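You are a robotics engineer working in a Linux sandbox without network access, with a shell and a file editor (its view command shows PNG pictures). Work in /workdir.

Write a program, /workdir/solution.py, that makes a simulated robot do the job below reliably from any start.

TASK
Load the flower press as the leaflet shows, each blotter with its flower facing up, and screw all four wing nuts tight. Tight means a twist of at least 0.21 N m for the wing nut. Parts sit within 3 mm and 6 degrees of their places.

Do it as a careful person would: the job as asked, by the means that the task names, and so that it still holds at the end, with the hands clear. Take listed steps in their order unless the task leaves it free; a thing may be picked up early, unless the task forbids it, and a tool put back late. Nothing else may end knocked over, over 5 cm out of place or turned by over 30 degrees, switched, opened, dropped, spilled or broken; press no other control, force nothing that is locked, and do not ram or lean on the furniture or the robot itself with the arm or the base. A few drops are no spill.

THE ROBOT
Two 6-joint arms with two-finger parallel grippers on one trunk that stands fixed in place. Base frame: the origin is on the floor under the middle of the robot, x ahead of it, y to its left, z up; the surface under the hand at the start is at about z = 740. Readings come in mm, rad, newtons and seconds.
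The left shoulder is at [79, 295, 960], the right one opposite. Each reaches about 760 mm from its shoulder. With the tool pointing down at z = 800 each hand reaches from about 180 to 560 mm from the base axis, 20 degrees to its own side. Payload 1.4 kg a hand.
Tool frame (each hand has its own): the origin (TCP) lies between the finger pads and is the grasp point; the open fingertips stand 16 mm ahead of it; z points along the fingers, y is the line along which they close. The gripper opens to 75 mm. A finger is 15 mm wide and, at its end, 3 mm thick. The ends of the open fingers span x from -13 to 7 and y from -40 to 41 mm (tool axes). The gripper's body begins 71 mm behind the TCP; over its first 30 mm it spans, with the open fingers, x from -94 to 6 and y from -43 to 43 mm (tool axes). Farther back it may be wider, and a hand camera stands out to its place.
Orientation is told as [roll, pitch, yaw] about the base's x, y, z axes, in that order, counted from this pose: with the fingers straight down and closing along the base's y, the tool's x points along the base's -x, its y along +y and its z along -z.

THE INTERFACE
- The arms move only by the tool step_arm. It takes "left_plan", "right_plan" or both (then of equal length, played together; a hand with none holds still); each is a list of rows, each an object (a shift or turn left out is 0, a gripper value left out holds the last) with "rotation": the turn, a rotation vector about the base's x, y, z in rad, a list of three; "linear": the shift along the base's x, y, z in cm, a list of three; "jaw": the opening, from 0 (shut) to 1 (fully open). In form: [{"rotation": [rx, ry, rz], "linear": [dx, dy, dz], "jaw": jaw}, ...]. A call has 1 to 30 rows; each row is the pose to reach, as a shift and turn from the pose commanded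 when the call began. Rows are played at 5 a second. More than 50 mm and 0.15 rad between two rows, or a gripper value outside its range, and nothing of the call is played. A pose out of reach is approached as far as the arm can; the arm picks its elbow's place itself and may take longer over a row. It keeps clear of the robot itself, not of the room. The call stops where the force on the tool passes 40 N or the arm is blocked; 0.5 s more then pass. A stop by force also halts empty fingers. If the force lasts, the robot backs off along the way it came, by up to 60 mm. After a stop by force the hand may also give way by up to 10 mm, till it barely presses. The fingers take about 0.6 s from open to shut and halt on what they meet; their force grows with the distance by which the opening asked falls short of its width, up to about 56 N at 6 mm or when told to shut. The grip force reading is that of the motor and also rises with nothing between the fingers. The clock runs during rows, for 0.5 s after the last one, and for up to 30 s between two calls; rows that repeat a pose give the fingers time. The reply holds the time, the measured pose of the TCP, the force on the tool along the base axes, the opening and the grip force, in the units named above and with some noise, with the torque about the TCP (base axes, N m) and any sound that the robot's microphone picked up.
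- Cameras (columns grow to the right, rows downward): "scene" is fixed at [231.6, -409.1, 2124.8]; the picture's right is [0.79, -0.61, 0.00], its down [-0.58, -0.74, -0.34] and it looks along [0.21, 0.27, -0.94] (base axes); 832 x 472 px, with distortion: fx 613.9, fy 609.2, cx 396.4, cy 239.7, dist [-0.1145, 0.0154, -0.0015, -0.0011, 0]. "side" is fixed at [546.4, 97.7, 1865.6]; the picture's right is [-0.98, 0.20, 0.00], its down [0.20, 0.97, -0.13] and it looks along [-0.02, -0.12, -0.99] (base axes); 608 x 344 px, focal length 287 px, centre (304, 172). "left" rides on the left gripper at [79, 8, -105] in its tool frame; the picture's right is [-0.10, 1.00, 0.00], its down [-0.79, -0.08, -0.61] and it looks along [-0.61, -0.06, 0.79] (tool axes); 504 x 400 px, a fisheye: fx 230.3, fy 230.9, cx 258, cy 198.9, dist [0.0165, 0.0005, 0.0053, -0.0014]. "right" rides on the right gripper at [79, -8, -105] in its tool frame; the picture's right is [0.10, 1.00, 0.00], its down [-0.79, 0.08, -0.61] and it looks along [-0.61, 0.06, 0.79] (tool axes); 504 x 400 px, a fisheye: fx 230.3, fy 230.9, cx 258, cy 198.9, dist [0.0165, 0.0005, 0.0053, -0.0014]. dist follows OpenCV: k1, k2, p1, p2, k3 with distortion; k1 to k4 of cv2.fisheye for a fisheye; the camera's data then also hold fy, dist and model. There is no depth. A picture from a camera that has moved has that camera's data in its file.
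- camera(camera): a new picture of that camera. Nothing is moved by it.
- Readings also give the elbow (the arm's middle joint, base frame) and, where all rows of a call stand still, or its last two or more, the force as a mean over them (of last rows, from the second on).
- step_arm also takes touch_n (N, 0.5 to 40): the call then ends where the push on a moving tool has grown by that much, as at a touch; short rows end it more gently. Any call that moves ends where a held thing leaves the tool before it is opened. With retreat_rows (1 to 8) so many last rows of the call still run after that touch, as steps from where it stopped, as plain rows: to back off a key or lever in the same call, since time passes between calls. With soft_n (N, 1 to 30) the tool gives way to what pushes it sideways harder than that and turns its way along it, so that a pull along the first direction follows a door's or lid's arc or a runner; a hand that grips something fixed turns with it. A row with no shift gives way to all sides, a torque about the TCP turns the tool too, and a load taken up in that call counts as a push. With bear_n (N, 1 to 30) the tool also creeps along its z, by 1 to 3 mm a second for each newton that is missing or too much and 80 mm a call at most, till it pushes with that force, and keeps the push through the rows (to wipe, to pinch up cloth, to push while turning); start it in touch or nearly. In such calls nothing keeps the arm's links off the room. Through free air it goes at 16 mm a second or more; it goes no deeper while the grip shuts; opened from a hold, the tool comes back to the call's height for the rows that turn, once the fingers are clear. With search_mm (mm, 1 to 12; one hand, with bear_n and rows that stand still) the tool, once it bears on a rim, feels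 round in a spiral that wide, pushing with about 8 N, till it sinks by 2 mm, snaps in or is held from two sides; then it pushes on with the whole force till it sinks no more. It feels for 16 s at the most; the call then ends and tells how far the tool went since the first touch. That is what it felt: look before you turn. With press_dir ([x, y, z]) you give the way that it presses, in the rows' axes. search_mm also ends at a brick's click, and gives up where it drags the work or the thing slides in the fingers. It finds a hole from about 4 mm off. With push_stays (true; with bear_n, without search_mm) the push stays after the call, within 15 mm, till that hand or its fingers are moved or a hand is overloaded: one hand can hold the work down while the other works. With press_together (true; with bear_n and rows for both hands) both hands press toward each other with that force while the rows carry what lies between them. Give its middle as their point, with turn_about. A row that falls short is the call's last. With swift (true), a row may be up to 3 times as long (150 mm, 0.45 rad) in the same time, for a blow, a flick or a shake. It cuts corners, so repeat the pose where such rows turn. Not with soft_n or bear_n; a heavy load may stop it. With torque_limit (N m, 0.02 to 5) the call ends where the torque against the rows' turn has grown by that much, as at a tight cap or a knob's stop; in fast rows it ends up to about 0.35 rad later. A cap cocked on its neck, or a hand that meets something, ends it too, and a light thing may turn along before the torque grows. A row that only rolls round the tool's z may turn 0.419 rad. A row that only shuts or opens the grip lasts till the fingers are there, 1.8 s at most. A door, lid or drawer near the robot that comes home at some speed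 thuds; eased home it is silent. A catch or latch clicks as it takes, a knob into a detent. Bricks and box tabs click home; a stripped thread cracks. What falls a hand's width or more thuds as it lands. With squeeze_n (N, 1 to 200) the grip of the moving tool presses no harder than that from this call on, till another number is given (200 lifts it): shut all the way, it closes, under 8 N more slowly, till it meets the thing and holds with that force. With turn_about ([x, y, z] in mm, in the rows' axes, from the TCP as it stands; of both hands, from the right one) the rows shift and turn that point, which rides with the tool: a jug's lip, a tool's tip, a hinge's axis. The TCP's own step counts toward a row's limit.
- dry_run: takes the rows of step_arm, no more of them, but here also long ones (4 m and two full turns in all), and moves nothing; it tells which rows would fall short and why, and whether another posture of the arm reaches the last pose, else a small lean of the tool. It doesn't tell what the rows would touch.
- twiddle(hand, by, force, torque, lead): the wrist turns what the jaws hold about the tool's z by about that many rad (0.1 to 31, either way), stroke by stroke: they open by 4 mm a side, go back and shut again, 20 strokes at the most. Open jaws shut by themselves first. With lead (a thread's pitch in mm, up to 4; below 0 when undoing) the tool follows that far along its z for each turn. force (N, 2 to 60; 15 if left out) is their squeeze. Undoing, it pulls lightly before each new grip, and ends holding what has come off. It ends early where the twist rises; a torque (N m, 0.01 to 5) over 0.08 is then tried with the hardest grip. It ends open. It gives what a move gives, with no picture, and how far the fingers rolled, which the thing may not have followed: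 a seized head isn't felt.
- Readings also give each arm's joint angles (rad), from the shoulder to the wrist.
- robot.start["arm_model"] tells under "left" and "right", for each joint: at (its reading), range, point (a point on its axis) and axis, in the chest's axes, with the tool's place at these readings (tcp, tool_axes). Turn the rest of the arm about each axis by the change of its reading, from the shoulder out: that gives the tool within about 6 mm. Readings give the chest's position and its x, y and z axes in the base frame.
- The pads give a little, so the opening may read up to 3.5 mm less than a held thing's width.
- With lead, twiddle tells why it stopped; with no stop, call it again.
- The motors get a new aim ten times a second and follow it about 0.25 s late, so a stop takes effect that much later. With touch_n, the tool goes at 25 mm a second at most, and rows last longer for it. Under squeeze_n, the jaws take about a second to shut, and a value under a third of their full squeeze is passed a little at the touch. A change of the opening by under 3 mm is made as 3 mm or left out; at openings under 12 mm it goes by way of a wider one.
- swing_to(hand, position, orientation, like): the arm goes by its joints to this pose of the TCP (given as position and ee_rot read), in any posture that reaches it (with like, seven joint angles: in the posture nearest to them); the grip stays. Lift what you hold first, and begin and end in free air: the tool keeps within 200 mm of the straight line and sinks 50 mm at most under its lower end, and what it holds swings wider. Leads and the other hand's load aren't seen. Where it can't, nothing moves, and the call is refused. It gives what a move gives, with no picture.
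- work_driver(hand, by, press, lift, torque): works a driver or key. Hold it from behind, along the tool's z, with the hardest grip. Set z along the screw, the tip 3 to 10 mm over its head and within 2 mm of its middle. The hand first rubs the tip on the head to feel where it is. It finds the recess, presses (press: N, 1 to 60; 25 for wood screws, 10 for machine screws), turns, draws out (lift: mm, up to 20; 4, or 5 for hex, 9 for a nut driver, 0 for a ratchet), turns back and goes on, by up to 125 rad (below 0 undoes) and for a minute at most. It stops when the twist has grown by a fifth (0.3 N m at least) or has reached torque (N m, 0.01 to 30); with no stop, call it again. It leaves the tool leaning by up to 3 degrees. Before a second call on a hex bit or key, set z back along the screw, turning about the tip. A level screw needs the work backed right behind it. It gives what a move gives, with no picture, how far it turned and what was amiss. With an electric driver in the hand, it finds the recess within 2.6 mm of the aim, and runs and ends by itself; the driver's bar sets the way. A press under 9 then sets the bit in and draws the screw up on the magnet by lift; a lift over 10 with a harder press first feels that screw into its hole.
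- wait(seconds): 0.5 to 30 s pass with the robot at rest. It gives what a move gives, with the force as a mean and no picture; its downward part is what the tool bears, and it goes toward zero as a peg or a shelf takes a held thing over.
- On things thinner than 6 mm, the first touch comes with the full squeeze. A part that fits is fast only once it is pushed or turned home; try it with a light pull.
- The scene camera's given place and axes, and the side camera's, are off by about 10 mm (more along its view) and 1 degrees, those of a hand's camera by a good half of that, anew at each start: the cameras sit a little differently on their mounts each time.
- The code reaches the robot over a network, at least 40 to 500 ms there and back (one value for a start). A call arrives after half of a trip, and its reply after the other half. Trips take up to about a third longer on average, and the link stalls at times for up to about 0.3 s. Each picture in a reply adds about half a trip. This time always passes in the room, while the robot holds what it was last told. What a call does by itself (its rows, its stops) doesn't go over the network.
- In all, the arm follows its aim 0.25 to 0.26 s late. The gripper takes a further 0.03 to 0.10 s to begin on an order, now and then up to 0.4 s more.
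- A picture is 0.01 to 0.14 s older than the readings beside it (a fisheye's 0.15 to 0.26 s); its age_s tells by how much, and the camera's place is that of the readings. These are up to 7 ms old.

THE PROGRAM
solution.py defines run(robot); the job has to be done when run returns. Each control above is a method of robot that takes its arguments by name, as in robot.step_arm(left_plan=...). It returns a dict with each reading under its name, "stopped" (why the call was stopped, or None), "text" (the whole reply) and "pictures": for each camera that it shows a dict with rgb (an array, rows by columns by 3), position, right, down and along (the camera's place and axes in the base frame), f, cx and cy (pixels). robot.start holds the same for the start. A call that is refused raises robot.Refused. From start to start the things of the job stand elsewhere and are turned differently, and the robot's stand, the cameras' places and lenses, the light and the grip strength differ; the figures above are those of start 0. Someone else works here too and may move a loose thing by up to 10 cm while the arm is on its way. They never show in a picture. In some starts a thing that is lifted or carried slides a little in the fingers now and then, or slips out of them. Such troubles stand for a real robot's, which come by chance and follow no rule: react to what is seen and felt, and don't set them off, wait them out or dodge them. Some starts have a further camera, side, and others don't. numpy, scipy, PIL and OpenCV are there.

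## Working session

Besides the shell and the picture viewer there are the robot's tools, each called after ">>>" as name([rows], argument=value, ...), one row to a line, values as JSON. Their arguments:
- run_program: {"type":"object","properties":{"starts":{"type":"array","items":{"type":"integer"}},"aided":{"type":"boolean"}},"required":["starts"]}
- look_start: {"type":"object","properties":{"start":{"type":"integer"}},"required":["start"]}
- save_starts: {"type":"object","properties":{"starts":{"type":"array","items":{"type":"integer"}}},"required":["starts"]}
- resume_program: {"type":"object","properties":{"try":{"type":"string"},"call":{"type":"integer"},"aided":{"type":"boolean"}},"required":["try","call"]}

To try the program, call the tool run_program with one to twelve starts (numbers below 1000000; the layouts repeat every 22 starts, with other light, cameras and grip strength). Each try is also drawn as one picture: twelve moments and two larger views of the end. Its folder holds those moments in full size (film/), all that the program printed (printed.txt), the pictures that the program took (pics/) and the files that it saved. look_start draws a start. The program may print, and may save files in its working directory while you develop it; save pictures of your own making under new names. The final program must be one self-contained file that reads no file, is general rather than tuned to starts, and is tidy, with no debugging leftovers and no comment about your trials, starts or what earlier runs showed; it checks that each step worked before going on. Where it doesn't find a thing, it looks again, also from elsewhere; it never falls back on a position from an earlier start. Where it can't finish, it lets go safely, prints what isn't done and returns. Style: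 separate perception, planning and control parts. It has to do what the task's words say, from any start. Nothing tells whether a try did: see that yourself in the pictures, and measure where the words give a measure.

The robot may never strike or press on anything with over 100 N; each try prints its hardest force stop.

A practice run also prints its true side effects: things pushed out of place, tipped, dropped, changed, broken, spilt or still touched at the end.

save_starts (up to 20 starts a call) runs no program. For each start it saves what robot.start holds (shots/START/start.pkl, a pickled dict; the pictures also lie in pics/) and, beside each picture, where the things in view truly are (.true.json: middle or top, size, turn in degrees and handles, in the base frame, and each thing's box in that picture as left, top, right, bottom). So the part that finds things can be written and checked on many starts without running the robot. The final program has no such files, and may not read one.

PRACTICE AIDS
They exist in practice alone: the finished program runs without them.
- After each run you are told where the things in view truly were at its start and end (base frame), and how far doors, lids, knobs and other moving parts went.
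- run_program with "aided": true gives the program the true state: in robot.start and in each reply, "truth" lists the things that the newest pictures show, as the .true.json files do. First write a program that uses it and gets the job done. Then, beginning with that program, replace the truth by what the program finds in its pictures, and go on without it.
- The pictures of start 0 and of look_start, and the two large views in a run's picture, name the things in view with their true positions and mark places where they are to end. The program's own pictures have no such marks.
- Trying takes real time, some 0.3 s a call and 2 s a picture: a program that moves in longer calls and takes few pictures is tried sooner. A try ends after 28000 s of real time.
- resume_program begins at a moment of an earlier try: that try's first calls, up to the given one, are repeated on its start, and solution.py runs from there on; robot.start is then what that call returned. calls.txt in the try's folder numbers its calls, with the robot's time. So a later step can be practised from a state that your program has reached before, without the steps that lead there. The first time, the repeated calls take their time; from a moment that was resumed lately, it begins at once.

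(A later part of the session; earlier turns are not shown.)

```bash
cd /workdir && cat src/p4*.py
```

```text
# ======================================================================================
# Planning: where parts belong, how to take them, where to put them, and the ways there
# ======================================================================================

TRAVEL_Z = 865.0
WORK_X = 335.0
LEAST_ROOM = 0.03
PITCHES = np.arange(-0.54, 0.67, 0.06)
RIGHTING_PITCHES = np.arange(-0.72, 0.91, 0.09)
TIPPING_LEAN = 0.66
GRASP_DEPTH = {"washer": 5.0, "nut": 7.5}
PUSH_OPENING = 6.0
SQUEEZE = {"felt": 7.0, "washer": 15.0, "nut": 15.0}
FIRM_SQUEEZE = {"washer": 25.0, "nut": 45.0}


def leaflet_steps():
    """The parts in the leaflet's order, each with its seat in the base's frame."""
    steps, top = [], BASE_HEIGHT
    for layer in LAYERS:
        steps += [(kind, level_pose(0, stack * STUD_Y, top + underside(kind), 0)) for kind, stack in zip(layer, (1, -1))]
        top += THICKNESS[layer[0]]
    for kind in BRASS:
        steps += [(kind, level_pose(*stud_tip(*stud)[:2], top + underside(kind), 0)) for stud in STUDS]
        top += THICKNESS["washer"]
    return steps


def heading_of(pose):
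    """The yaw at which a tool closes along the pose's y axis."""
    return np.arctan2(-pose[0, 1], pose[1, 1])


def lies_over(body):
    return body.kind == "nut" and lean_of(body.pose) > 0.5


def unrest(pose):
    """How badly a part comes to rest if it is let go in this pose.

    Below 1 it comes to stand. A nut that can't be brought that far is best laid down the way it would lie anyway.
    """
    lean = lean_of(pose)
    return lean if lean < TIPPING_LEAN else 1 + abs(lean - np.clip(lean, *NUT_REST_LEANS[1:])) + abs(pose[2, 1]) / 2


def route(arm, goal):
    """Poses that take the tool to the goal: directly if it is near, else up, across by the joints and down."""
    twist = twist_between(arm.pose, goal)
    if np.linalg.norm(twist[:2]) < 20 and np.linalg.norm(twist[3:]) < 0.25:
        return [goal]

    def aloft(pose):
        hull = apply(pose, arm.HULL)
        by_beam = hull[hull[:, 0] < arm.BEAM_X + 40, 2]
        return raised(pose, max(0.0, TRAVEL_Z - pose[2, 3], *(arm.BEAM_Z + 20 - by_beam)))

    first, last = (arm.angles_for(aloft(pose))[0] for pose in (arm.pose, goal))
    shares = np.linspace(0, 1, int(np.abs(last - first).max() / 0.12) + 2)
    return [aloft(arm.true_pose(first + (last - first) * share)) for share in shares] + [goal]


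def viewpoint(arm, point, distance, swing=0.0):
    """The most upright pose in reach that aims the tool at the point, turned aside by the swing; None if there is none."""
    bearing = np.arctan2(*(point - arm.points[0])[1::-1])
    for pitch in PITCHES[PITCHES > -0.01]:
        pose = tool_pose(point, 0.6 * bearing + swing, pitch) @ make_pose(-UP * distance)
        if arm.room(pose) > LEAST_ROOM:
            return pose
    return None


def finger_points(levels, openings):
    """Points, in the tool frame, that outline the fingers at these levels and openings."""
    return np.array([[x, side * (opening / 2 + depth), level]
                     for level, back, thickness in zip(levels, *finger_at(np.array(levels)))
                     for x in np.linspace(back, FINGER_FRONT, 5) for depth in (0, thickness)
                     for side in (-1, 1) for opening in openings])


@functools.lru_cache(maxsize=None)
def hand_points(opening, width):
    """Points on the fingertips as they close, on the fingers behind them, and on the gripper's body and camera."""
    bulk = [grid(np.linspace(-94, 6, 6), np.linspace(-43, 43, 5), -71), grid([50, 85], [-30, 0, 30], -105)]
    return (finger_points([FINGER_REACH, 13.0, 8.0, 2.0], np.linspace(opening, width, 3)),
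            finger_points(np.arange(-4.0, -60.0, -6.0), [opening]), np.vstack([part.reshape(-1, 3) for part in bulk]))


def fingertip_height(pose):
    return apply(pose, [[x, 0, FINGER_REACH] for x in (FINGER_BACK[0], FINGER_FRONT)])[:, 2].min()


def lowest_point(tool, body):
    """The height of the fingertips or of the body that they hold, whichever is lower, with the tool at this pose."""
    return min(apply(tool @ body.local, body.points)[:, 2].min(), fingertip_height(tool))


def headroom(relief, pose, opening, width, within=2, shifts=np.zeros(3)):
    """How far the hand at the pose, or at each shift from it, is above all within so many mm of its fingertips."""
    parts = [apply(pose, points) + shifts[..., None, :] for points in hand_points(round(opening), round(width))]
    return np.min([(part[..., 2] - relief.height(part, near)).min(-1) - margin
                   for part, near, margin in zip(parts, (within, within + 1, 10), (0, 1, 6))], axis=0)


class Grasp:
    """A pinch on a body, told relative to it so that it follows the estimate.

    The pads close along the body's y turned by the heading, and take a plate so far along from its middle.
    Pads that close across a lying nut's wings pass between them and take the upper half of its hub.
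    """

    def __init__(self, arm, body, heading, pitch, along=0.0, slack=0.0):
        self.arm, self.body, self.heading, self.pitch = arm, body, heading, pitch
        self.along, self.slack = along, slack
        self.by_hub = lies_over(body) and abs(np.sin(heading)) > 0.7
        self.depth = 5.0 if self.by_hub else GRASP_DEPTH.get(body.kind) or underside(body.kind) + 3.5
        self.ahead, self.lift, self.grounded, self.firmness = 0.0, 0.0, False, 0.0
        self.follow()

    def follow(self):
        """Takes in the body's present pose, and gives the tool's."""
        if self.body.kind in PLATES:
            self.line = self.body.pose @ level_pose(self.along, 0, 0, self.heading)
            self.contacts = apply(self.line, [[0, side * PLATE_WIDTH / 2, 0] for side in (-1, 1)])
        else:
            rotation = turn(UP * (heading_of(self.body.pose) + self.heading))
            points = apply(self.body.pose, self.body.parts[0] if self.by_hub else self.body.points)
            points = points[points[:, 2] > points[:, 2].max() - 5.5] if self.by_hub else points
            reaches = [side * points @ rotation[:, 1] for side in (-1, 1)]
            self.contacts = np.array([points[reach > reach.max() - 0.6].mean(0) for reach in reaches])
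            self.line = make_pose(self.contacts.mean(0), rotation)
        self.width = (self.contacts[1] - self.contacts[0]) @ self.line[:3, 1]
        self.forward = unit(np.cross(self.line[:3, 1], UP))
        self.deepest = self.line @ tool_pose(np.zeros(3), 0, self.pitch) @ make_pose(UP * (self.depth - FINGER_REACH))
        return self.pose

    @property
    def opening(self):
        return self.width + self.slack

    @property
    def pose(self):
        return shifted(self.deepest, self.ahead * self.forward + self.lift * UP)

    def skew(self):
        """How far the pads are from lying square on the body."""
        if self.by_hub:
            return 1.5 * abs(self.forward @ self.body.pose[:3, 2])
        return abs((self.contacts[1] - self.contacts[0]) @ self.forward) / self.width

    def _holds(self, shifts):
        """How far both contacts lie within the pads, for each shift of the tool from its deepest pose."""
        x, _, z = apply(inverse(self.deepest), self.contacts - shifts[:, None]).transpose(2, 0, 1)
        return np.min([FINGER_REACH - z, 1.5 * (FINGER_FRONT - x), 1.5 * (x - finger_at(z)[0])], axis=(0, 2))

    def go_deep(self, relief, within, aheads=np.arange(-9.0, 9.1, 1.0)):
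        """Comes as deep as the things below allow, so far ahead as holds best, and gives the share that holds.

        A grasp is grounded if the fingertips come down on what the body lies on, which makes their height sure.
        """
        shifts = np.outer(aheads, self.forward)
        shifts[:, 2] = np.maximum(-headroom(relief, self.deepest, self.opening, self.width, within, shifts), 0)
        holds = np.array([self._holds(shifts + error * self.forward) for error in (0.0, -1.3, 1.3)])
        best = (np.minimum(holds.min(0), 4.0) - 0.04 * np.abs(aheads)).argmax()
        self.ahead, self.lift = aheads[best], shifts[best, 2]
        lowest = apply(self.body.pose, self.body.points)[:, 2].min()
        self.grounded = self.lift > 0 and fingertip_height(self.pose) < lowest + 2.0
        return np.clip(holds[0, best] * (2.0 if self.grounded else 1.0) / min(self.depth, 6.0), 0, 1)

    def unrest_left(self):
        """How badly the body comes to rest at best, if the hand pitches before it lets go."""
        local = inverse(self.pose) @ self.body.pose
        return min(unrest(tool_pose(np.zeros(3), 0, pitch) @ local) for pitch in RIGHTING_PITCHES)

    def suits(self, opening):
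        """Whether the fingers' opening shows that they have the body between them, and nothing else."""
        if lies_over(self.body):
            return 6.0 < opening < (18.0 if self.by_hub else self.width + 3)
        return self.width * (0.65 if self.body.kind == "felt" else 0.8) < opening < self.width + 4


def likes(pose, others):
    """How many of the other poses are much like this one."""
    return sum(np.linalg.norm(twist_between(other, pose) / spread(25, 25, 0.4, 0.5)) < 1 for other in others)


def grasps_of(scene, body, failed=()):
    """The grasps on the body that are in reach and clear of the other things, the best first.

    Failed are tool poses that didn't work; grasps like them come later.
    """
    relief, scored, lying = scene.relief(body), [], lies_over(body)
    headings = np.arange(24) * np.pi / 12 if lying or body.kind == "washer" else (0.0, np.pi)
    alongs = (0.0, -14.0, 14.0, -28.0, 28.0, -42.0, 42.0) if body.kind in PLATES else (0.0,)
    pitches = RIGHTING_PITCHES[:-2] if lying else PITCHES[::2] if body.kind == "washer" else PITCHES
    for arm, heading, pitch, along in itertools.product(scene.arms.values(), headings, pitches, alongs):
        grasp = Grasp(arm, body, heading, pitch, along)
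        room = arm.room(grasp.pose) if grasp.skew() < 0.6 else 0.0
        if room < LEAST_ROOM or arm.room(raised(grasp.pose, 60)) < LEAST_ROOM / 2:
            continue
        merit = 2 * min(room, 0.12) - 0.006 * abs(along) - 0.6 * grasp.skew() - 0.05 * abs(heading_of(grasp.pose))
        merit -= 0.3 * likes(grasp.pose, failed) + 0.2 * grasp.by_hub
        merit -= 0.6 * min(grasp.unrest_left(), 1.2) + 0.1 * abs(pitch) if lying else 0.5 * abs(pitch)
        for slack in (13.0, 7.0):
            grasp = Grasp(arm, body, heading, pitch, along, slack)
            roomy, grasp.firmness = grasp.go_deep(relief, 4), grasp.go_deep(relief, 2)
            if grasp.firmness > 0.15 and arm.room(grasp.pose) > LEAST_ROOM / 2:
                own_side = 1e-4 * body.position[1] * arm.side
                scored.append((merit + 0.6 * (roomy + grasp.firmness) + 0.03 * slack + own_side, grasp))
    return [grasp for _, grasp in sorted(scored, key=lambda pair: -pair[0])]


def ways_out(relief, points, farthest_x):
    """Level shifts that take the points past everything to where there is more room, each with its merit, the best first."""
    shifts, ground = [], points[:, 2].min()
    for angle, length in itertools.product(np.arange(16) * np.pi / 8, (12.0, 24.0, 48.0, 96.0)):
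        way = turn(UP * angle)[:, 0]
        track = points + np.arange(4.0, length + 1, 4.0)[:, None, None] * way
        if (relief.height(track) < track[..., 2] + 2.5).all() and track[-1, :, 0].max() < farthest_x:
            room = sum((relief.height(track[-1], within) < ground + 2.5).all() for within in (3, 6, 9, 15))
            shifts.append((room - length * (2 + way[0]) / 150, way * length))
    return sorted(shifts, key=lambda pair: -pair[0])


def plan_push(scene, body, failed):
    """An arm, poses along which its fingertips sweep a hemmed-in part free, and the part's shift; None if there are none."""
    others, everything, points = scene.relief(body), scene.relief(), apply(body.pose, body.points)
    short_of_leaflet = max(tray.position[0] for tray in scene.known("tray")) + TRAY_X + 40
    middle, pushes, shifts = points.mean(0), [], ways_out(others, points, short_of_leaflet)[:16]
    pitches = PITCHES[PITCHES > -0.01][1::2]
    for (merit, shift), arm, yaw, pitch in itertools.product(shifts, scene.arms.values(), np.linspace(-1, 1, 5), pitches):
        way, length = unit(shift), np.linalg.norm(shift)
        tool = tool_pose(middle + way * ((points - middle) @ way).min(), yaw, pitch) @ make_pose(-UP * FINGER_REACH)
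        poses = [shifted(tool, way * along) for along in np.linspace(-12, length - 3, 3 + int(length / 10))]
        if arm.room(poses[0], poses[-1]) < LEAST_ROOM:
            continue
        lifts = [-headroom(others if index else everything, pose, PUSH_OPENING, PUSH_OPENING) for index, pose in enumerate(poses)]
        poses = [raised(pose, max(lifts[index:])) for index, pose in enumerate(poses)]
        bite = (points[:, 2].max() - fingertip_height(poses[1])) / np.ptp(points[:, 2])
        if bite > 0.2:
            pushes.append((merit + 2 * min(bite, 0.7) - pitch - 0.2 * abs(yaw) - 1.5 * likes(poses[0], failed), arm, poses, shift))
    return max(pushes, key=lambda push: push[0])[1:] if pushes else None


def lying_on(scene, body):
    """The loose plates that rest on the body."""
    points = apply(body.pose, grid(*(np.arange(low + 2, high - 1, 2) for low, high in body.boxes[0].T[:2]), 0))
    return [other for other in scene.loose(*PLATES) if other is not body and other.position[2] > body.position[2] + 1
            and (Relief([other]).height(points) > body.position[2]).mean() > 0.03]


def plan_loading(scene, body, seat, failed):
    """A grasp with which one hand brings the body to the seat, and the seat turned to suit it; None if there is none."""
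    if lies_over(body) or lying_on(scene, body):
        return None
    base = scene.base.pose
    if body.kind in PLATES:
        yaws = [np.pi * round(wrap(yaw_of(body.pose) - yaw_of(base)) / np.pi)]
    else:
        yaws = np.arange(24) * np.pi / 12
    seats = [seat @ level_pose(0, 0, 0, yaw) for yaw in yaws]
    for grasp in grasps_of(scene, body, failed)[:150]:
        tools = [base @ turned @ inverse(body.pose) @ grasp.pose for turned in seats]
        rooms = np.array([grasp.arm.room(tool, raised(tool, 60)) for tool in tools])
        if rooms.max() > LEAST_ROOM:
            ease = np.minimum(rooms, 0.2) - 0.03 * np.abs([heading_of(tool) for tool in tools]) - (rooms <= LEAST_ROOM)
            return grasp, seats[ease.argmax()]
    return None


def can_be_righted(scene, relief, pose):
    """Whether a nut that lies in this pose, or nearly, can be taken so that one pitch of the hand stands it up."""
    yaws = np.arctan2(pose[1, 2], pose[0, 2]) + np.array([-0.25, 0.0, 0.25])
    tools = [tool_pose([*pose[:2, 3], TABLE_Z + FINGER_REACH], yaw, RIGHTING_PITCHES[0]) for yaw in yaws]
    return (any(arm.room(*tools, raised(tools[1], 60)) > 1.5 * LEAST_ROOM for arm in scene.arms.values())
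            and all(headroom(relief, tool, 44, 31) > -1 for tool in tools))


def plan_putting_down(scene, arm, body, near, reserved, failed):
    """A tool pose that sets the held body on bare table near a point, as upright as can be; None if there is none.

    Reserved are poses of the base that have to stay free.
    """
    relief = Relief([other for other in scene.inventory if other is not body], [(pose, scene.base) for pose in reserved])
    nearest_x = max(tray.position[0] for tray in scene.known("tray")) - (300 if body.kind in PLATES else 275)
    spots = grid(np.arange(230, 460, 15.0), np.arange(-420, 421, 15.0), TABLE_Z).reshape(-1, 3)
    spots = spots[np.argsort(np.linalg.norm(spots[:, :2] - near, axis=1))]
    pitches = np.linspace(*RIGHTING_PITCHES[[0, -1]], 28) if body.kind == "nut" else PITCHES
    tools = [tool_pose(np.zeros(3), yaw, pitch) for yaw in np.arange(-9, 10) * np.pi / 12 for pitch in pitches]

    def awkwardness(tool):
        pose = tool @ body.local
        turned = 0.3 * abs(yaw_of(pose)) if body.kind in PLATES else 0.04 * abs(heading_of(tool))
        return unrest(pose) + turned + 0.1 * abs(tool[2, 0])

    second_best = None
    for tool in sorted(tools, key=awkwardness)[:240]:
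        pose = tool @ body.local
        tool = shifted(tool, np.r_[-pose[:2, 3], 0.1 - lowest_point(tool, body)])
        places = spots[:, None] + apply(tool @ body.local, body.edges[0].points)
        free = (relief.gap(places).min(1) > (22 if body.kind in PLATES else 45)) & (places[..., 0].min(1) > nearest_x)
        for goal in (shifted(tool, spot) for spot in spots[free][:120:5]):
            if (arm.room(goal, raised(goal, 50)) > LEAST_ROOM and not likes(goal, failed)
                    and headroom(relief, goal, arm.opening + 14, arm.opening) > 0):
                if unrest(pose) < 1 or body.kind != "nut" or can_be_righted(scene, relief, goal @ body.local):
                    return goal
                second_best = goal if second_best is None else second_best
    return second_best


def base_outline(pose):
    return apply(pose, Edges.rectangle(BASE_LENGTH / 2, BASE_WIDTH / 2, 0, "wood").points)


def base_route(scene):
    """Poses along which the base slides out from between the trays to where the hands reach its studs from above."""
    trays, poses = Relief(scene.known("tray")), [scene.base.pose]

    def cost(pose):
        return 0.05 * abs(pose[1, 3]) + 25 * abs(yaw_of(pose)) - min(trays.gap(base_outline(pose)).min(), 16)

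    for _ in range(60):
        (x, y), yaw = poses[-1][:2, 3], yaw_of(poses[-1])
        options = [level_pose(x + np.clip(WORK_X - x, -12, 12), y + shift, TABLE_Z, yaw + swing)
                   for shift in (0, -3, 3, -8, 8) for swing in (0, -0.02, 0.02)]
        best = min(options, key=cost)
        if np.allclose(best, poses[-1]):
            break
        poses.append(best)
    return poses


def in_the_way(scene, poses):
    """The loose parts that the base would meet along these poses."""
    swept = Relief([], [(pose, scene.base) for pose in poses])
    return [body for body in scene.loose(*PLATES, *BRASS) if swept.gap(apply(body.pose, body.points)).min() < 4]


def plan_base_grip(scene, poses):
    """An arm, its tool's pose in the base's frame, and the openings to enter and to hold with; None if there is none.

    The fingers spread between the two near studs, or between the boards once these are on.
    """
    parts = scene.riding_on(scene.base)
    top = max([BASE_HEIGHT] + [body.local[2, 3] + underside(body.kind) for body in parts if body.kind in PLATES])
    if sum(body.kind == "board" for body in parts) == 2:
        point, inward, openings = [-20.0, 0, top], [3.0, 0, -7.0], (20.0, 38.0)
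    else:
        point, inward, openings = [-HOLE_X, 0, STUD_TOP], [7.0, 0, min(6.0, STUD_TOP - top - 22)], (50.0, FULL_OPENING)
    arms = sorted(scene.arms.values(), key=lambda arm: abs(arm.points[0, 1] - scene.base.position[1]))
    for pitch, arm in itertools.product(PITCHES[PITCHES > -0.01], arms):
        local = tool_pose(point, 0, pitch) @ make_pose(inward)
        if arm.room(raised(poses[0] @ local, 50), *(pose @ local for pose in poses[::3] + poses[-1:])) > LEAST_ROOM:
            return arm, local, openings
    return None


def turning_range(arm, point):
    """The lowest and the highest yaw between which the upright tool turns about the point."""
    yaws = np.arange(-3.1, 3.11, 0.05)
    runs, _ = ndimage.label([arm.room(tool_pose(point, yaw)) > 0.02 for yaw in yaws])
    longest = yaws[runs == np.bincount(runs, runs > 0).argmax()]
    return (longest[0], longest[-1]) if runs.any() else (0.0, 0.0)


def turning_arm(scene, stud):
    """The arm that turns a nut on this stud of the base best, and its range of yaws."""
    point = apply(scene.base.pose, stud_tip(*stud))
    ranges = [(arm, turning_range(arm, point)) for arm in scene.arms.values()]
    return max(ranges, key=lambda pair: min(np.ptp(pair[1]), 3.5) - 0.001 * abs(pair[0].points[0, 1] - point[1]))
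```

```bash
cd /workdir && cat src/p5*.py
```

```text
# ======================================================================================
# Control: one hand's moves, grips and looks
# ======================================================================================

class Setback(Exception):
    """A step didn't work as planned."""


class Hand:
    """Drives one arm by the poses its tool is truly to have, and feeds the scene with its readings and pictures."""

    ROWS_PER_CALL = 30

    def __init__(self, robot, finder, name):
        self.robot, self.finder, self.scene, self.name = robot, finder, finder.scene, name
        self.arm = self.scene.arms[name]
        self.take_in(robot.start)
        self.commanded, self.lag, self.descents, self.view = self.reading, np.zeros(6), 0, None
        picture = robot.start["pictures"][name]
        camera = make_pose(picture["position"], np.array([picture["right"], picture["down"], picture["along"]]).T)
        self.arm.mount = squared_up(inverse(self.reading) @ camera)

    @property
    def pose(self):
        return self.arm.pose

    @property
    def held(self):
        return next((body for body in self.scene.known() if body.carrier is self.arm), None)

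    def take_in(self, reply):
        rotation = Rotation.from_euler("xyz", reply[self.name + "_ee_rot"]).as_matrix() @ TOOL_DOWN
        self.reading = make_pose(reply[self.name + "_position"], rotation)
        self.clock, self.twist_torque = reply["clock"], reply[self.name + "_torque"][2]
        self.arm.opening = reply[self.name + "_width"]
        self.scene.arm_moved(self.arm, self.arm.inverse(self.reading)[0])

    def play(self, commands, opening=None, **options):
        """Plays poses, given as the readings they are to bring; False if a torque limit ended them."""
        for first in range(0, len(commands), self.ROWS_PER_CALL):
            part = commands[first:first + self.ROWS_PER_CALL]
            twists = [twist_between(self.commanded, command) for command in part]
            rows = [{"linear": (twist[:3] / 10).tolist(), "rotation": twist[3:].tolist()} for twist in twists]
            if opening is not None:
                rows[0]["jaw"] = float(np.clip(opening / FULL_OPENING, 0, 1))
            reply = self.robot.step_arm(**{self.name + "_plan": rows}, **options)
            self.take_in(reply)
            self.commanded = part[-1]
            if reply["stopped"]:
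                self._find_command()
                if "torque_limit" in options:
                    return False
                raise Setback(f"the {self.name} hand {reply['stopped'].split(';')[0]}")
            if len(part) in self._rows_out_of_reach(reply):
                self._find_command()
                raise Setback(f"the {self.name} hand doesn't reach where it is to go")
        return True

    def _rows_out_of_reach(self, reply):
        notes = [str(note) for key, note in reply.items() if key.startswith(self.name + " hand out of reach")]
        return [int(row) for note in notes for row in re.findall(r"\d+", note.split("(")[0])]

    def _find_command(self):
        """After a stop the robot has a command of its own choosing, which shows where the arm comes to rest."""
        self.take_in(self.robot.step_arm(**{self.name + "_plan": [{"linear": [0, 0, 0]}] * 3}))
        self.commanded = self.reading

    def reading_for(self, pose):
        return self.arm.forward(self.arm.angles_for(pose)[0])[0]

    def glide(self, ends, speeds, turn_rate=0.13, hold=3, **options):
        """Goes straight from command to command, at so many mm and rad a row, and holds still for the arm to come to rest."""
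        commands = [self.commanded]
        for end, speed in zip(ends, np.broadcast_to(speeds, len(ends))):
            start = commands[-1]
            twist = twist_between(start, end)
            rows = int(np.ceil(max(np.linalg.norm(twist[:3]) / speed, np.linalg.norm(twist[3:]) / turn_rate, 1)))
            commands += [nudged(start, twist * (row + 1) / rows) for row in range(rows)]
        return self.play(commands[1:] + commands[-1:] * hold, **options)

    def move(self, *poses, speed=35.0, **options):
        return self.glide([self.reading_for(pose) for pose in poses], speed, **options)

    def travel(self, goal, **options):
        self.descents = 0
        for _ in range(3):
            self.move(*route(self.arm, goal), **options)
            if np.all(np.abs(twist_between(self.reading, self.commanded)) < spread(10, 12, 0.05, 0.05)):
                return
            self.commanded = self.reading
        raise Setback(f"the {self.name} hand doesn't arrive where it is to go")

    def rise(self):
        """Goes straight up to the height for travel."""
        for _ in range(3):
            if self.pose[2, 3] < TRAVEL_Z - 15:
                self.shift(TRAVEL_Z - self.pose[2, 3])

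    def shift(self, height, speed=12.0, **options):
        """Moves the command straight up or down."""
        self.glide([raised(self.commanded, height)], speed, **options)

    def descend(self, goal, speed=4.0, may_touch=False):
        """Comes down onto the pose from above, aiming off by the lag that the last descents left.

        The joints' friction makes the arm end the same way whenever it comes the same way.
        """
        command = nudged(self.reading_for(goal), self.lag)
        run_up = [raised(command, 12)] * 3 if self.pose[2, 3] < goal[2, 3] + 6 else []
        self.glide(run_up + [command], [15.0] * len(run_up) + [speed])
        change = twist_between(self.reading, self.commanded) - self.lag
        change[2] *= not may_touch
        self.descents += 1
        self.lag = np.clip(self.lag + max(1 / self.descents, 0.6) * change, -spread(8, 7, 0.04, 0.04), spread(8, 16, 0.04, 0.04))

    def settle(self, goal, tolerance, speed=4.0, touch=False):
        """Descends onto the pose, or presses lightly on what is there, until it is met; the distance that is left."""
        for _ in range(4):
            self.descend(raised(goal, -3.0 * touch), speed, touch)
            miss = np.abs((self.pose[:3, 3] - goal[:3, 3]) * [1, 1, 0.4 if touch else 1]).max()
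            if miss < tolerance:
                break
        return miss

    def stir(self, radius):
        """Leads the command round a widening level spiral and back, so that a pressed hole can find its stud."""
        shares = np.arange(1, 21) / 20
        circle = np.stack([np.cos(5 * np.pi * shares), np.sin(5 * np.pi * shares), 0 * shares], 1)
        self.play([shifted(self.commanded, radius * (0.4 + 0.6 * share) * way) for share, way in zip(shares, circle)]
                  + [self.commanded] * 2)

    def set_opening(self, opening, squeeze=200.0):
        self.play([self.commanded] * 2, opening, squeeze_n=squeeze)

    def picture(self):
        return self.robot.camera(camera=self.name)["pictures"][self.name]

    def look(self, seek=()):
        if self.held:
            self.scene.loosen(self.held, spread(0.1, 0.15, 0.003, 0.003))
        if self.held and self.held.kind == "felt":
            self.held.squash = np.clip((self.arm.opening + 0.4) / PLATE_WIDTH, 0.7, 1)
        self.view = self.scene.view_from(self.arm, self.picture())
        self.finder.observe(self.view, self.arm, seek)

    def calibrate_camera(self):
        """Fits the camera's mount to pictures of the fingers; how well they bear it out."""
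        shots = []
        for opening in (34.0, 46.0, 60.0, FULL_OPENING):
            self.set_opening(opening)
            shots.append((self.picture(), self.arm.opening))
        self.arm.mount, support = fit_mount(shots, self.arm.mount)
        return support


class Crew:
    """The two hands, of which one works while the other waits at its own side."""

    def __init__(self, robot, finder):
        self.hands = [Hand(robot, finder, name) for name in finder.scene.arms]

    @property
    def clock(self):
        return max(hand.clock for hand in self.hands)

    def call(self, arm):
        for hand in self.hands:
            if hand.arm is not arm and (hand.pose[1, 3] * hand.arm.side < 290 or hand.pose[2, 3] < TRAVEL_Z - 15):
                self.park(hand)
        return next(hand for hand in self.hands if hand.arm is arm)

    @staticmethod
    def park(hand):
        hand.travel(tool_pose([310, 380 * hand.arm.side, 930]))
```

```bash
cd /workdir && cat src/p6*.py
```

```text
# ======================================================================================
# Control: looking round, moving parts and turning nuts
# ======================================================================================

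class Scout:
    """Takes the hands' cameras to where things can be seen."""

    SEARCH_POINTS = grid([520.0, 610.0, 420.0, 300.0], np.arange(-480, 481, 120.0), TABLE_Z).reshape(-1, 3)

    def __init__(self, finder, crew):
        self.finder, self.scene, self.crew = finder, finder.scene, crew

    def look_at(self, point, distance, seek=INVENTORY, swing=0.0, arm=None):
        """Looks at the point with this arm, or else the nearer; the hand, or None if there is no such viewpoint."""
        for arm in [arm] if arm else sorted(self.scene.arms.values(), key=lambda other: abs(other.points[0, 1] - point[1])):
            pose = viewpoint(arm, np.asarray(point, float), distance, swing)
            if pose is not None:
                hand = self.crew.call(arm)
                hand.travel(pose, opening=FULL_OPENING)
                hand.look(seek)
                return hand
        return None

    def calibrate(self, hand):
        """Calibrates a hand's camera, before other backgrounds too if the fingers stand out badly."""
        fits, nominal = [], hand.arm.mount
        for x, y, pitch in ((460, 250, 0.25), (420, 350, 0.45), (270, 330, 0.0)):
            hand.arm.mount = nominal
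            hand.travel(tool_pose([x, y * hand.arm.side, 900], 0, pitch))
            fits.append((hand.calibrate_camera(), hand.arm.mount))
            if fits[-1][0] > 0.52:
                break
        hand.arm.mount = max(fits, key=lambda fit: fit[0])[1]

    def survey(self):
        """Each hand finds its tray; both find the base, which ties their estimates together; then come the parts."""
        scene, finder = self.scene, self.finder
        for hand in self.crew.hands:
            if hand.arm not in finder.found_by.values():
                self.calibrate(self.crew.call(hand.arm))
            for x, y in ((470, 320), (470, 220), (420, 400), (540, 320), (400, 250)):
                if not any(finder.found_by[tray] is hand.arm for tray in scene.known("tray")):
                    self.look_at([x, y * hand.arm.side, TABLE_Z], 230, ("tray",) + PLATES, arm=hand.arm)
        if scene.missing("tray"):
            raise Setback("a tray isn't to be seen")
        lane = np.mean([apply(tray.pose, [0, -TRAY_Y, 0]) for tray in scene.known("tray")], axis=0)
        arms = sorted(scene.arms.values(), key=lambda arm: -abs(arm.points[0, 1] - lane[1]))
        for (back, distance), arm in itertools.product(((30, 190), (60, 150), (110, 200), (0, 220), (180, 200)), arms):
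            if not finder.linked and not (scene.base.found and finder.found_by[scene.base] is arm):
                hand = self.look_at((scene.base.position if scene.base.found else lane) - [back, 0, 0], distance, ["base"], arm=arm)
                if hand and scene.base.found and finder.found_by[scene.base] is not arm:
                    finder.link(hand.view, arm)
        if not finder.linked:
            raise Setback("the base isn't to be seen by both hands")
        for tray in scene.known("tray"):
            for x in (-70, 40):
                self.look_at(apply(tray.pose, [x, SMALL_PARTS_Y, 0]), 130)

    def find(self, kind, count=1):
        """Looks round, first where such things were last seen, until so many loose ones are known."""
        if len(self.scene.loose(kind)) >= count:
            return
        hints = [body.position * [1, 1, 0] + UP * TABLE_Z for body in self.scene.missing(kind) if body in self.finder.found_by]
        hints += [apply(tray.pose, [x, SMALL_PARTS_Y, 0]) for tray in self.scene.known("tray") for x in (70, -40) if kind in BRASS]
        nearest = hints[0] if hints else np.array([500.0, 0.0, TABLE_Z])
        points = hints + sorted(self.SEARCH_POINTS, key=lambda point: np.linalg.norm(point - nearest))
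        for swing, point in itertools.product((0.0, 0.7, -0.7), points):
            self.look_at(point, 135 if kind in BRASS else 190, swing=swing)
            if len(self.scene.loose(kind)) >= count:
                return
        raise Setback(f"no {kind} is to be seen")

    def confirm(self, hand, body):
        """Whether the body is where it is thought to be, as seen from where the hand is or else from other sides."""
        hand.look()
        for swing in (0.0, 0.7, -0.7):
            if not self.finder.borne_out(body):
                self.look_at(body.position, 110, (), swing)
        return self.finder.borne_out(body)

    def inspect(self, body):
        """Settles from several close views what a stray brass thing is and how it lies."""
        spot, sightings = apply(body.pose, body.points.mean(0)), []
        for other in self.scene.loose(*BRASS):
            if np.linalg.norm(other.position - body.position) < 12:
                self.scene.lose(other)
        for swing in (0.9, -0.9, 0.0):
            hand = self.look_at(spot, 85, (), swing) or self.look_at(spot, 110, (), swing / 2)
            if hand:
                sightings.append((hand.view, self.finder.brass_evidence(hand.view, hand.arm)))
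                arm = hand.arm
        if not (sightings and self.finder.adopt(sightings, arm, spot, body)):
            raise Setback(f"the {body.kind} isn't where it was seen")


class Handler:
    """Picks parts up, threads them onto the studs or puts them down, and slides the base."""

    def __init__(self, scout):
        self.scout, self.finder, self.scene, self.crew = scout, scout.finder, scout.scene, scout.crew
        self.failed = []

    def _see(self, hand, *bodies, seek=()):
        """Looks, once more if need be, and insists that the bodies are where they are thought to be."""
        for _ in range(2):
            hand.look(seek)
            doubtful = [body for body in bodies if not self.finder.borne_out(body)]
            if not doubtful:
                return
        if doubtful[0].carrier is None:
            self.scene.lose(doubtful[0])
        raise Setback(f"the {doubtful[0].kind} isn't where it should be")

    def pick(self, grasp):
        hand, body, planned = self.crew.call(grasp.arm), grasp.body, grasp.pose
        self.failed.append(planned)
        self.finder.inspected.pop(body, None)

        def follow(distance, angle):
            """Moves the grasp along with the body's estimate, unless that has changed by more than this."""
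            earlier = grasp.pose
            change = twist_between(earlier, grasp.follow())
            if np.linalg.norm(change[:3]) > distance or np.linalg.norm(change[3:]) > angle or hand.arm.room(grasp.pose) < 0:
                raise Setback(f"the {body.kind} lies otherwise than planned for")
            if grasp.go_deep(self.scene.relief(body), 1, [grasp.ahead]) < 0.04:
                raise Setback(f"there is no room to take the {body.kind}")
            return grasp.pose

        tolerance = min(grasp.slack / 5, 1.8 if body.kind in PLATES else 1.3)
        hand.travel(raised(planned, 60), opening=grasp.opening)
        self._see(hand, body, seek=INVENTORY)
        hand.descend(raised(follow(25, 0.45), 30), 10.0)
        self._see(hand, body)
        hand.settle(raised(follow(10, 0.3), 14), 2 * tolerance)
        hand.settle(grasp.pose, tolerance, touch=grasp.grounded)
        hand.look()
        if np.abs(follow(6, 0.35)[:3, 3] - hand.pose[:3, 3]).max() > 1.4 * tolerance:
            if hand.settle(grasp.pose, tolerance, touch=grasp.grounded) > 3.5:
                raise Setback(f"the fingers don't get round the {body.kind}")
        hand.set_opening(0, SQUEEZE.get(body.kind, 10.0))
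        if not grasp.suits(hand.arm.opening):
            self.scene.loosen(body, spread(3, 0.2, 0.002, 0.1))
            raise Setback(f"the fingers didn't get hold of the {body.kind}")
        self._take(hand, grasp)
        hand.glide([raised(hand.commanded, height) for height in (0, 0, 12, 32)], [1.0, 1.0, 3.0, 10.0])
        if body.kind in BRASS and not lies_over(body):
            hand.set_opening(0, FIRM_SQUEEZE[body.kind])
        if lies_over(body):
            hand.look()
        else:
            self._see(hand, body)
        self.failed.clear()

    def _take(self, hand, grasp):
        """Enters the body as held, centred between the pads and squared to them."""
        body, middle, closing = grasp.body, grasp.line[:3, 3], hand.pose[:3, 1]
        axis = body.pose[:3, 2] if grasp.by_hub else grasp.line[:3, 1]
        pose = swung(body.pose, middle, np.cross(axis, closing) * np.sign(axis @ closing) * (body.kind != "washer"))
        pose = shifted(pose, closing * ((hand.pose[:3, 3] - middle) @ closing))
        loose = 4.0 if lies_over(body) else 1.0
        self.scene.reset(body, pose, np.array([1.0, 0.5, 0.6, 0.02, 0.03, 0.03]) * loose, hand.arm)

    def thread(self, hand, seat):
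        """Brings the held part over its studs, finds them, slides it down and lets it go."""
        scene, body, base = self.scene, hand.held, self.scene.base
        holes = holes_of(body.kind)
        entry = raised(seat, STUD_TOP + underside(body.kind) - seat[2, 3])

        def goal(height):
            return base.pose @ raised(entry, height) @ inverse(body.local)

        def gaps():
            """Looks; how far the holes are beside their studs' tips, and how high over them."""
            self._see(hand, body, base)
            if hand.arm.room(goal(0), goal(25)) < 0 or abs(np.arcsin(goal(0)[2, 0])) > PITCHES[-1] + 0.1:
                raise Setback(f"the {body.kind} has turned in the fingers")
            offsets = apply(inverse(base.pose) @ body.pose, holes) - apply(entry, holes)
            return np.linalg.norm(offsets[:, :2], axis=1).max(), offsets[:, 2].max()

        scene.loosen(base, spread(1.0, 0, 0, 0.01))
        hand.travel(goal(32), speed=28.0)
        scene.loosen(body, spread(0.4, 0.4, 0.01, 0.01))
        gaps()
        hand.descend(goal(11), 7.0)
        gaps()
        misses = 0
        for attempt in range(18):
            aim = base.pose[:3, :3] @ (0.45 * np.sqrt(max(misses - 1, 0)) * np.array([np.cos(2.4 * misses), np.sin(2.4 * misses), 0]))
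            hand.descend(shifted(goal(3), aim), 3.0)
            if gaps()[0] > 1.0 + np.linalg.norm(aim) + 0.1 * attempt:
                continue
            hand.descend(shifted(goal(-9), aim), 3.0, may_touch=True)
            beside, height = gaps()
            if beside < 2.5 and height > -3.5:
                if body.kind in BRASS and height > -2.5:
                    scene.impose_height(body, holes[0], base.position[2] + STUD_TOP - 0.3, 0.4)
                hand.stir(4.0)
                beside, height = gaps()
            if beside < 2.5 and height < -3.5:
                return self._let_slide(hand, body, seat, goal, gaps)
            misses += 1
        raise Setback(f"the {body.kind} doesn't find its studs")

    def _let_slide(self, hand, body, seat, goal, gaps):
        """Lowers a threaded part till the fingertips are just over what lies below, or a nut meets the thread."""
        scene = self.scene
        tips = apply(inverse(body.local), hand_points(round(hand.arm.opening), round(hand.arm.opening))[0])
        below = max(-tips[:, 2].min() - underside(body.kind), 0.0)
        height = -11.0 if body.kind == "nut" else seat[2, 3] - underside(body.kind) - STUD_TOP + below + 1.5
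        if height < -9:
            hand.glide([nudged(hand.reading_for(goal(height)), hand.lag)], 5.0)
            if body.kind != "nut" and gaps()[1] > height + 4:
                hand.stir(3.0)
        if body.kind == "nut":
            local = inverse(scene.base.pose) @ body.pose
            seat = level_pose(*seat[:2, 3], local[2, 3], yaw_of(local))
        hand.set_opening(min(hand.arm.opening / body.squash + 12, FULL_OPENING))
        body.squash = 1.0
        scene.reset(body, scene.base.pose @ seat, spread(0.4, 1.0, 0.005, 0.1 if body.kind == "nut" else 0.005), scene.base)
        hand.shift(TRAVEL_Z - 20 - hand.pose[2, 3])
        if not self.scout.confirm(hand, body):
            scene.lose(body)
            raise Setback(f"the {body.kind} isn't to be seen on the press")

    def put_down(self, hand, near, reserved):
        body = hand.held
        goal = plan_putting_down(self.scene, hand.arm, body, near, reserved, self.failed)
        if goal is None:
            raise Setback(f"there is no free place for the {body.kind}")
        self.failed.append(goal)
        hand.travel(raised(goal, 45), speed=28.0)
        hand.look()
        goal = raised(goal, TABLE_Z - lowest_point(goal, body))
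        hand.descend(raised(goal, 12), 8.0)
        hand.descend(raised(goal, -3), 3.0, may_touch=True)
        if np.linalg.norm(hand.pose[:3, 3] - goal[:3, 3]) > 12:
            raise Setback(f"the {body.kind} doesn't come down on the table")
        self.failed.pop()
        hand.set_opening(min(hand.arm.opening / body.squash + 14, FULL_OPENING))
        rest = level_pose(*body.position[:2], TABLE_Z + underside(body.kind), heading_of(body.pose))
        self.scene.lose(body)
        self.scene.sight(body, hand.arm, rest, spread(3, 0.2, 0.002, 0.1))
        hand.shift(50)

    def push(self, body, arm, poses, shift):
        """Sweeps the body along with the fingertips, and takes it to have gone by the shift."""
        hand = self.crew.call(arm)
        self.failed.append(poses[0])
        hand.travel(raised(poses[0], 45), opening=PUSH_OPENING)
        hand.look()
        hand.descend(raised(poses[0], 16), 8.0)
        hand.look()
        hand.settle(poses[0], 2.0, touch=True)
        try:
            hand.glide([nudged(hand.reading_for(pose), hand.lag) for pose in poses[1:]], 4.0)
        finally:
            self.scene.sight(body, arm, shifted(body.pose, shift), spread(4, 1, 0.2, 0.3))
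        hand.glide([hand.reading, raised(hand.reading, 40)], 10.0)

    def slide_base(self, poses):
        """Slides the base along the poses, with the fingers spread inside it."""
        scene, base = self.scene, self.scene.base
        plan = plan_base_grip(scene, poses)
        if plan is None:
            raise Setback("no hand reaches the base")
        arm, local, (entering, holding) = plan
        hand = self.crew.call(arm)
        hand.travel(raised(base.pose @ local, 65), opening=entering)
        self._see(hand, base, seek=INVENTORY)
        hand.descend(raised(base.pose @ local, 32), 10.0)
        self._see(hand, base)
        if np.linalg.norm(base.position - poses[0][:3, 3]) > 15:
            raise Setback("the base stands otherwise than planned for")
        if hand.settle(base.pose @ local, 2.0, 7.0) > 5:
            raise Setback("the fingers don't get into the base")
        hand.set_opening(holding)
        scene.reset(base, base.pose, spread(1.5, 1, 0.01, 0.02), arm)
        try:
            for stretch in [poses[first:first + 6] for first in range(1, len(poses), 6)]:
                hand.move(*(pose @ local for pose in stretch), speed=12.0)
                scene.loosen(base, spread(1.5, 1, 0.01, 0.03))
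                scene.unsettle(arm, 1.0)
                hand.look()
            rest = np.clip(poses[-1][:3, 3] - base.position, -20, 20) * [1, 1, 0]
            hand.glide([shifted(hand.commanded, rest)], 6.0)
            hand.glide([hand.reading], 6.0)
        finally:
            hand.set_opening(entering)
            pose = level_pose(*base.position[:2], TABLE_Z, yaw_of(base.pose))
            scene.sight(base, arm, pose, spread(3, 0, 0, 0.03))
            hand.shift(70)
        self._see(hand, base, seek=INVENTORY)


class Screwer:
    """Runs wing nuts down by their wing tips, and tightens them with the pads across the hub."""

    # The torques are as read, which includes about 0.04 N m of the wrist's own friction.
    SEATING_TORQUE, BEARING_TORQUE, TIGHT_TORQUE = 0.12, 0.15, 0.34
    PRESS, STEP, PAD_PLAY = 30.0, 0.07, 0.33

    def __init__(self, scout):
        self.scout, self.finder, self.scene, self.crew = scout, scout.finder, scout.scene, scout.crew

    def _axis(self, nut):
        """The top of the nut's hub, taken to be on its stud."""
        x, y, z = nut.local[:3, 3]
        return apply(self.scene.base.pose, [np.sign(x) * HOLE_X, np.sign(y) * STUD_Y, z])

    def _grip_pose(self, nut, yaw, depth=5.0):
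        """The upright tool with its fingertips so deep beside the hub, which keeps them off the washer."""
        return tool_pose(self._axis(nut) - depth * UP, yaw) @ make_pose([1.5, 0, -FINGER_REACH])

    def _see(self, hand, nut, turned=0.0):
        """Looks at the nut after the hand may have turned it by so much; False if shade hides both it and the press."""
        scene = self.scene
        scene.reset(nut, make_pose(self._axis(nut), turn(UP * (yaw_of(nut.pose) + turned))),
                    spread(0.15, 0.5, 0.003, 0.1), scene.base)
        scene.loosen(scene.base, spread(0.7, 0, 0, 0.015))
        hand.look()
        if not scene.base.found:
            raise Setback("the press isn't where it should be")
        finder = self.finder
        return finder.borne_out(scene.base) | (finder.borne_out(nut) or finder.find_wings(hand.view, hand.arm, nut))

    def _approach(self, nut, offset, opening, depth=5.0):
        """Brings the better hand round the nut, closing at this angle to its wings; the hand and its range of yaws."""
        arm, (low, high) = turning_arm(self.scene, np.sign(nut.local[1::-1, 3]))
        if high - low < 2.0:
            raise Setback("no hand can turn the nut where the base stands")
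        hand = self.crew.call(arm)

        def goal(height):
            return raised(self._grip_pose(nut, self._first_yaw(nut, offset, high), depth), height)

        hand.travel(goal(40), opening=opening)
        if not self._see(hand, nut) and not self.scout.confirm(hand, self.scene.base):
            self.scene.lose(self.scene.base)
            raise Setback("the press isn't where it should be")
        self.crew.call(arm).travel(goal(30), opening=opening)
        hand.descend(goal(18), 6.0)
        self._see(hand, nut)
        yaw = heading_of(hand.pose) + wrap(heading_of(goal(0)) - heading_of(hand.pose), np.pi)
        hand.settle(self._grip_pose(nut, yaw, depth), 1.2)
        return hand, low, high

    @staticmethod
    def _first_yaw(nut, offset, high):
        """The highest yaw in range at which the pads close at this angle to the wings."""
        return high - (high - yaw_of(nut.pose) - offset) % np.pi

    def _sweep(self, hand, nut, angle, sink=0.0, **options):
        """Turns the hand about the stud, aiming off in height as on a descent."""
        start = heading_of(hand.pose)
        yaws = start + angle * np.linspace(0, 1, int(abs(angle) / 0.33) + 2)[1:]
        commands = [raised(hand.reading_for(self._grip_pose(nut, yaw)), hand.lag[2] - sink) for yaw in yaws]
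        return hand.play(commands + commands[-1:], swift=True, **options)

    def run_down(self, nut, seat):
        """Turns the nut by half turns until it bears on its washer."""
        hand, low, high = self._approach(nut, 0.0, 46.0)
        misses = 0
        for stroke in range(26):
            hand.set_opening(0, SQUEEZE["nut"])
            start, gripped = heading_of(hand.pose), hand.arm.opening > 24
            misses = 0 if gripped else misses + 1
            if misses == 3:
                hand.set_opening(46.0)
                hand.rise()
                if not self.scout.confirm(hand, nut):
                    self.scene.lose(nut)
                raise Setback("the fingers don't meet the nut's wings")
            angle = -min(np.pi, start - low) if gripped else 0.0
            free = self._sweep(hand, nut, angle, 4.0 if stroke < 3 else 0.0, torque_limit=self.SEATING_TORQUE)
            turned = heading_of(hand.pose) - start
            hand.set_opening(46.0)
            nut.restore(nut.local, np.r_[UP * turned / (2 * np.pi), np.zeros(3)])
            self._see(hand, nut, turned)
            if not free and nut.local[2, 3] < seat[2, 3] + 2.0:
                return hand.shift(30)
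            self._sweep(hand, nut, self._first_yaw(nut, 0.0, high) - heading_of(hand.pose))
            hand.lag[2] += np.clip(0.7 * (self._grip_pose(nut, 0)[2, 3] - hand.pose[2, 3]), -2, 2)
        raise Setback("the nut doesn't come down on its washer")

    def _turn_in_place(self, hand, nut, angle):
        """Swings the command slowly about the stud, whatever it presses with."""
        pivot = hand.commanded[:3, 3] + self._axis(nut) - hand.pose[:3, 3]
        axis = hand.reading[:3, :3] @ hand.pose[:3, :3].T @ UP
        hand.glide([swung(hand.commanded, pivot, axis * angle)], 5.0, self.STEP / 2, hold=2)

    def _turn_until(self, hand, nut, torque, last_yaw):
        """Turns in small steps until the nut resists with this torque, the yaw is reached or the base turns along."""
        scene, base_yaw, felt = self.scene, yaw_of(self.scene.base.pose), [hand.twist_torque]
        while heading_of(hand.pose) > last_yaw + self.STEP and len(felt) < 60:
            self._turn_in_place(hand, nut, -self.STEP * (0.6 if felt[-1] > 0.2 else 1.0))
            felt.append(hand.twist_torque)
            if np.mean(felt[-2:]) > torque or felt[-1] > 1.3 * torque:
                return True
            if felt[-1] > 0.22:
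                scene.loosen(scene.base, spread(1.5, 0, 0, 0.03))
                scene.loosen(nut, spread(0, 0.1, 0, 0.07))
                hand.look()
                if abs(wrap(yaw_of(scene.base.pose) - base_yaw)) > 0.12:
                    break
        return False

    def tighten(self, nut):
        """Turns the nut until it resists with the tight torque.

        Once the pads bear on the wings the hand presses down, which keeps the base from turning along.
        """
        for attempt in range(6):
            hand, low, _ = self._approach(nut, np.pi / 2, 34.0, 3.5 - attempt % 2)
            hand.set_opening(0)
            if not 8 < hand.arm.opening < 16:
                raise Setback("the pads don't lie on the nut's hub")
            hand.shift(hand.reading[2, 3] - hand.commanded[2, 3])
            start, tight = heading_of(hand.pose), False
            if self._turn_until(hand, nut, self.BEARING_TORQUE, low):
                press = self.PRESS + 4 * attempt
                hand.shift(-press, 8.0)
                tight = self._turn_until(hand, nut, self.TIGHT_TORQUE, max(low, heading_of(hand.pose) - 0.8))
                self._turn_in_place(hand, nut, self.STEP)
                hand.shift(press, 8.0)
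            hand.set_opening(34.0)
            hand.shift(30)
            self._see(hand, nut, min(heading_of(hand.pose) - start + self.PAD_PLAY, 0.0))
            if tight:
                return
        raise Setback("the nut doesn't come tight")
```

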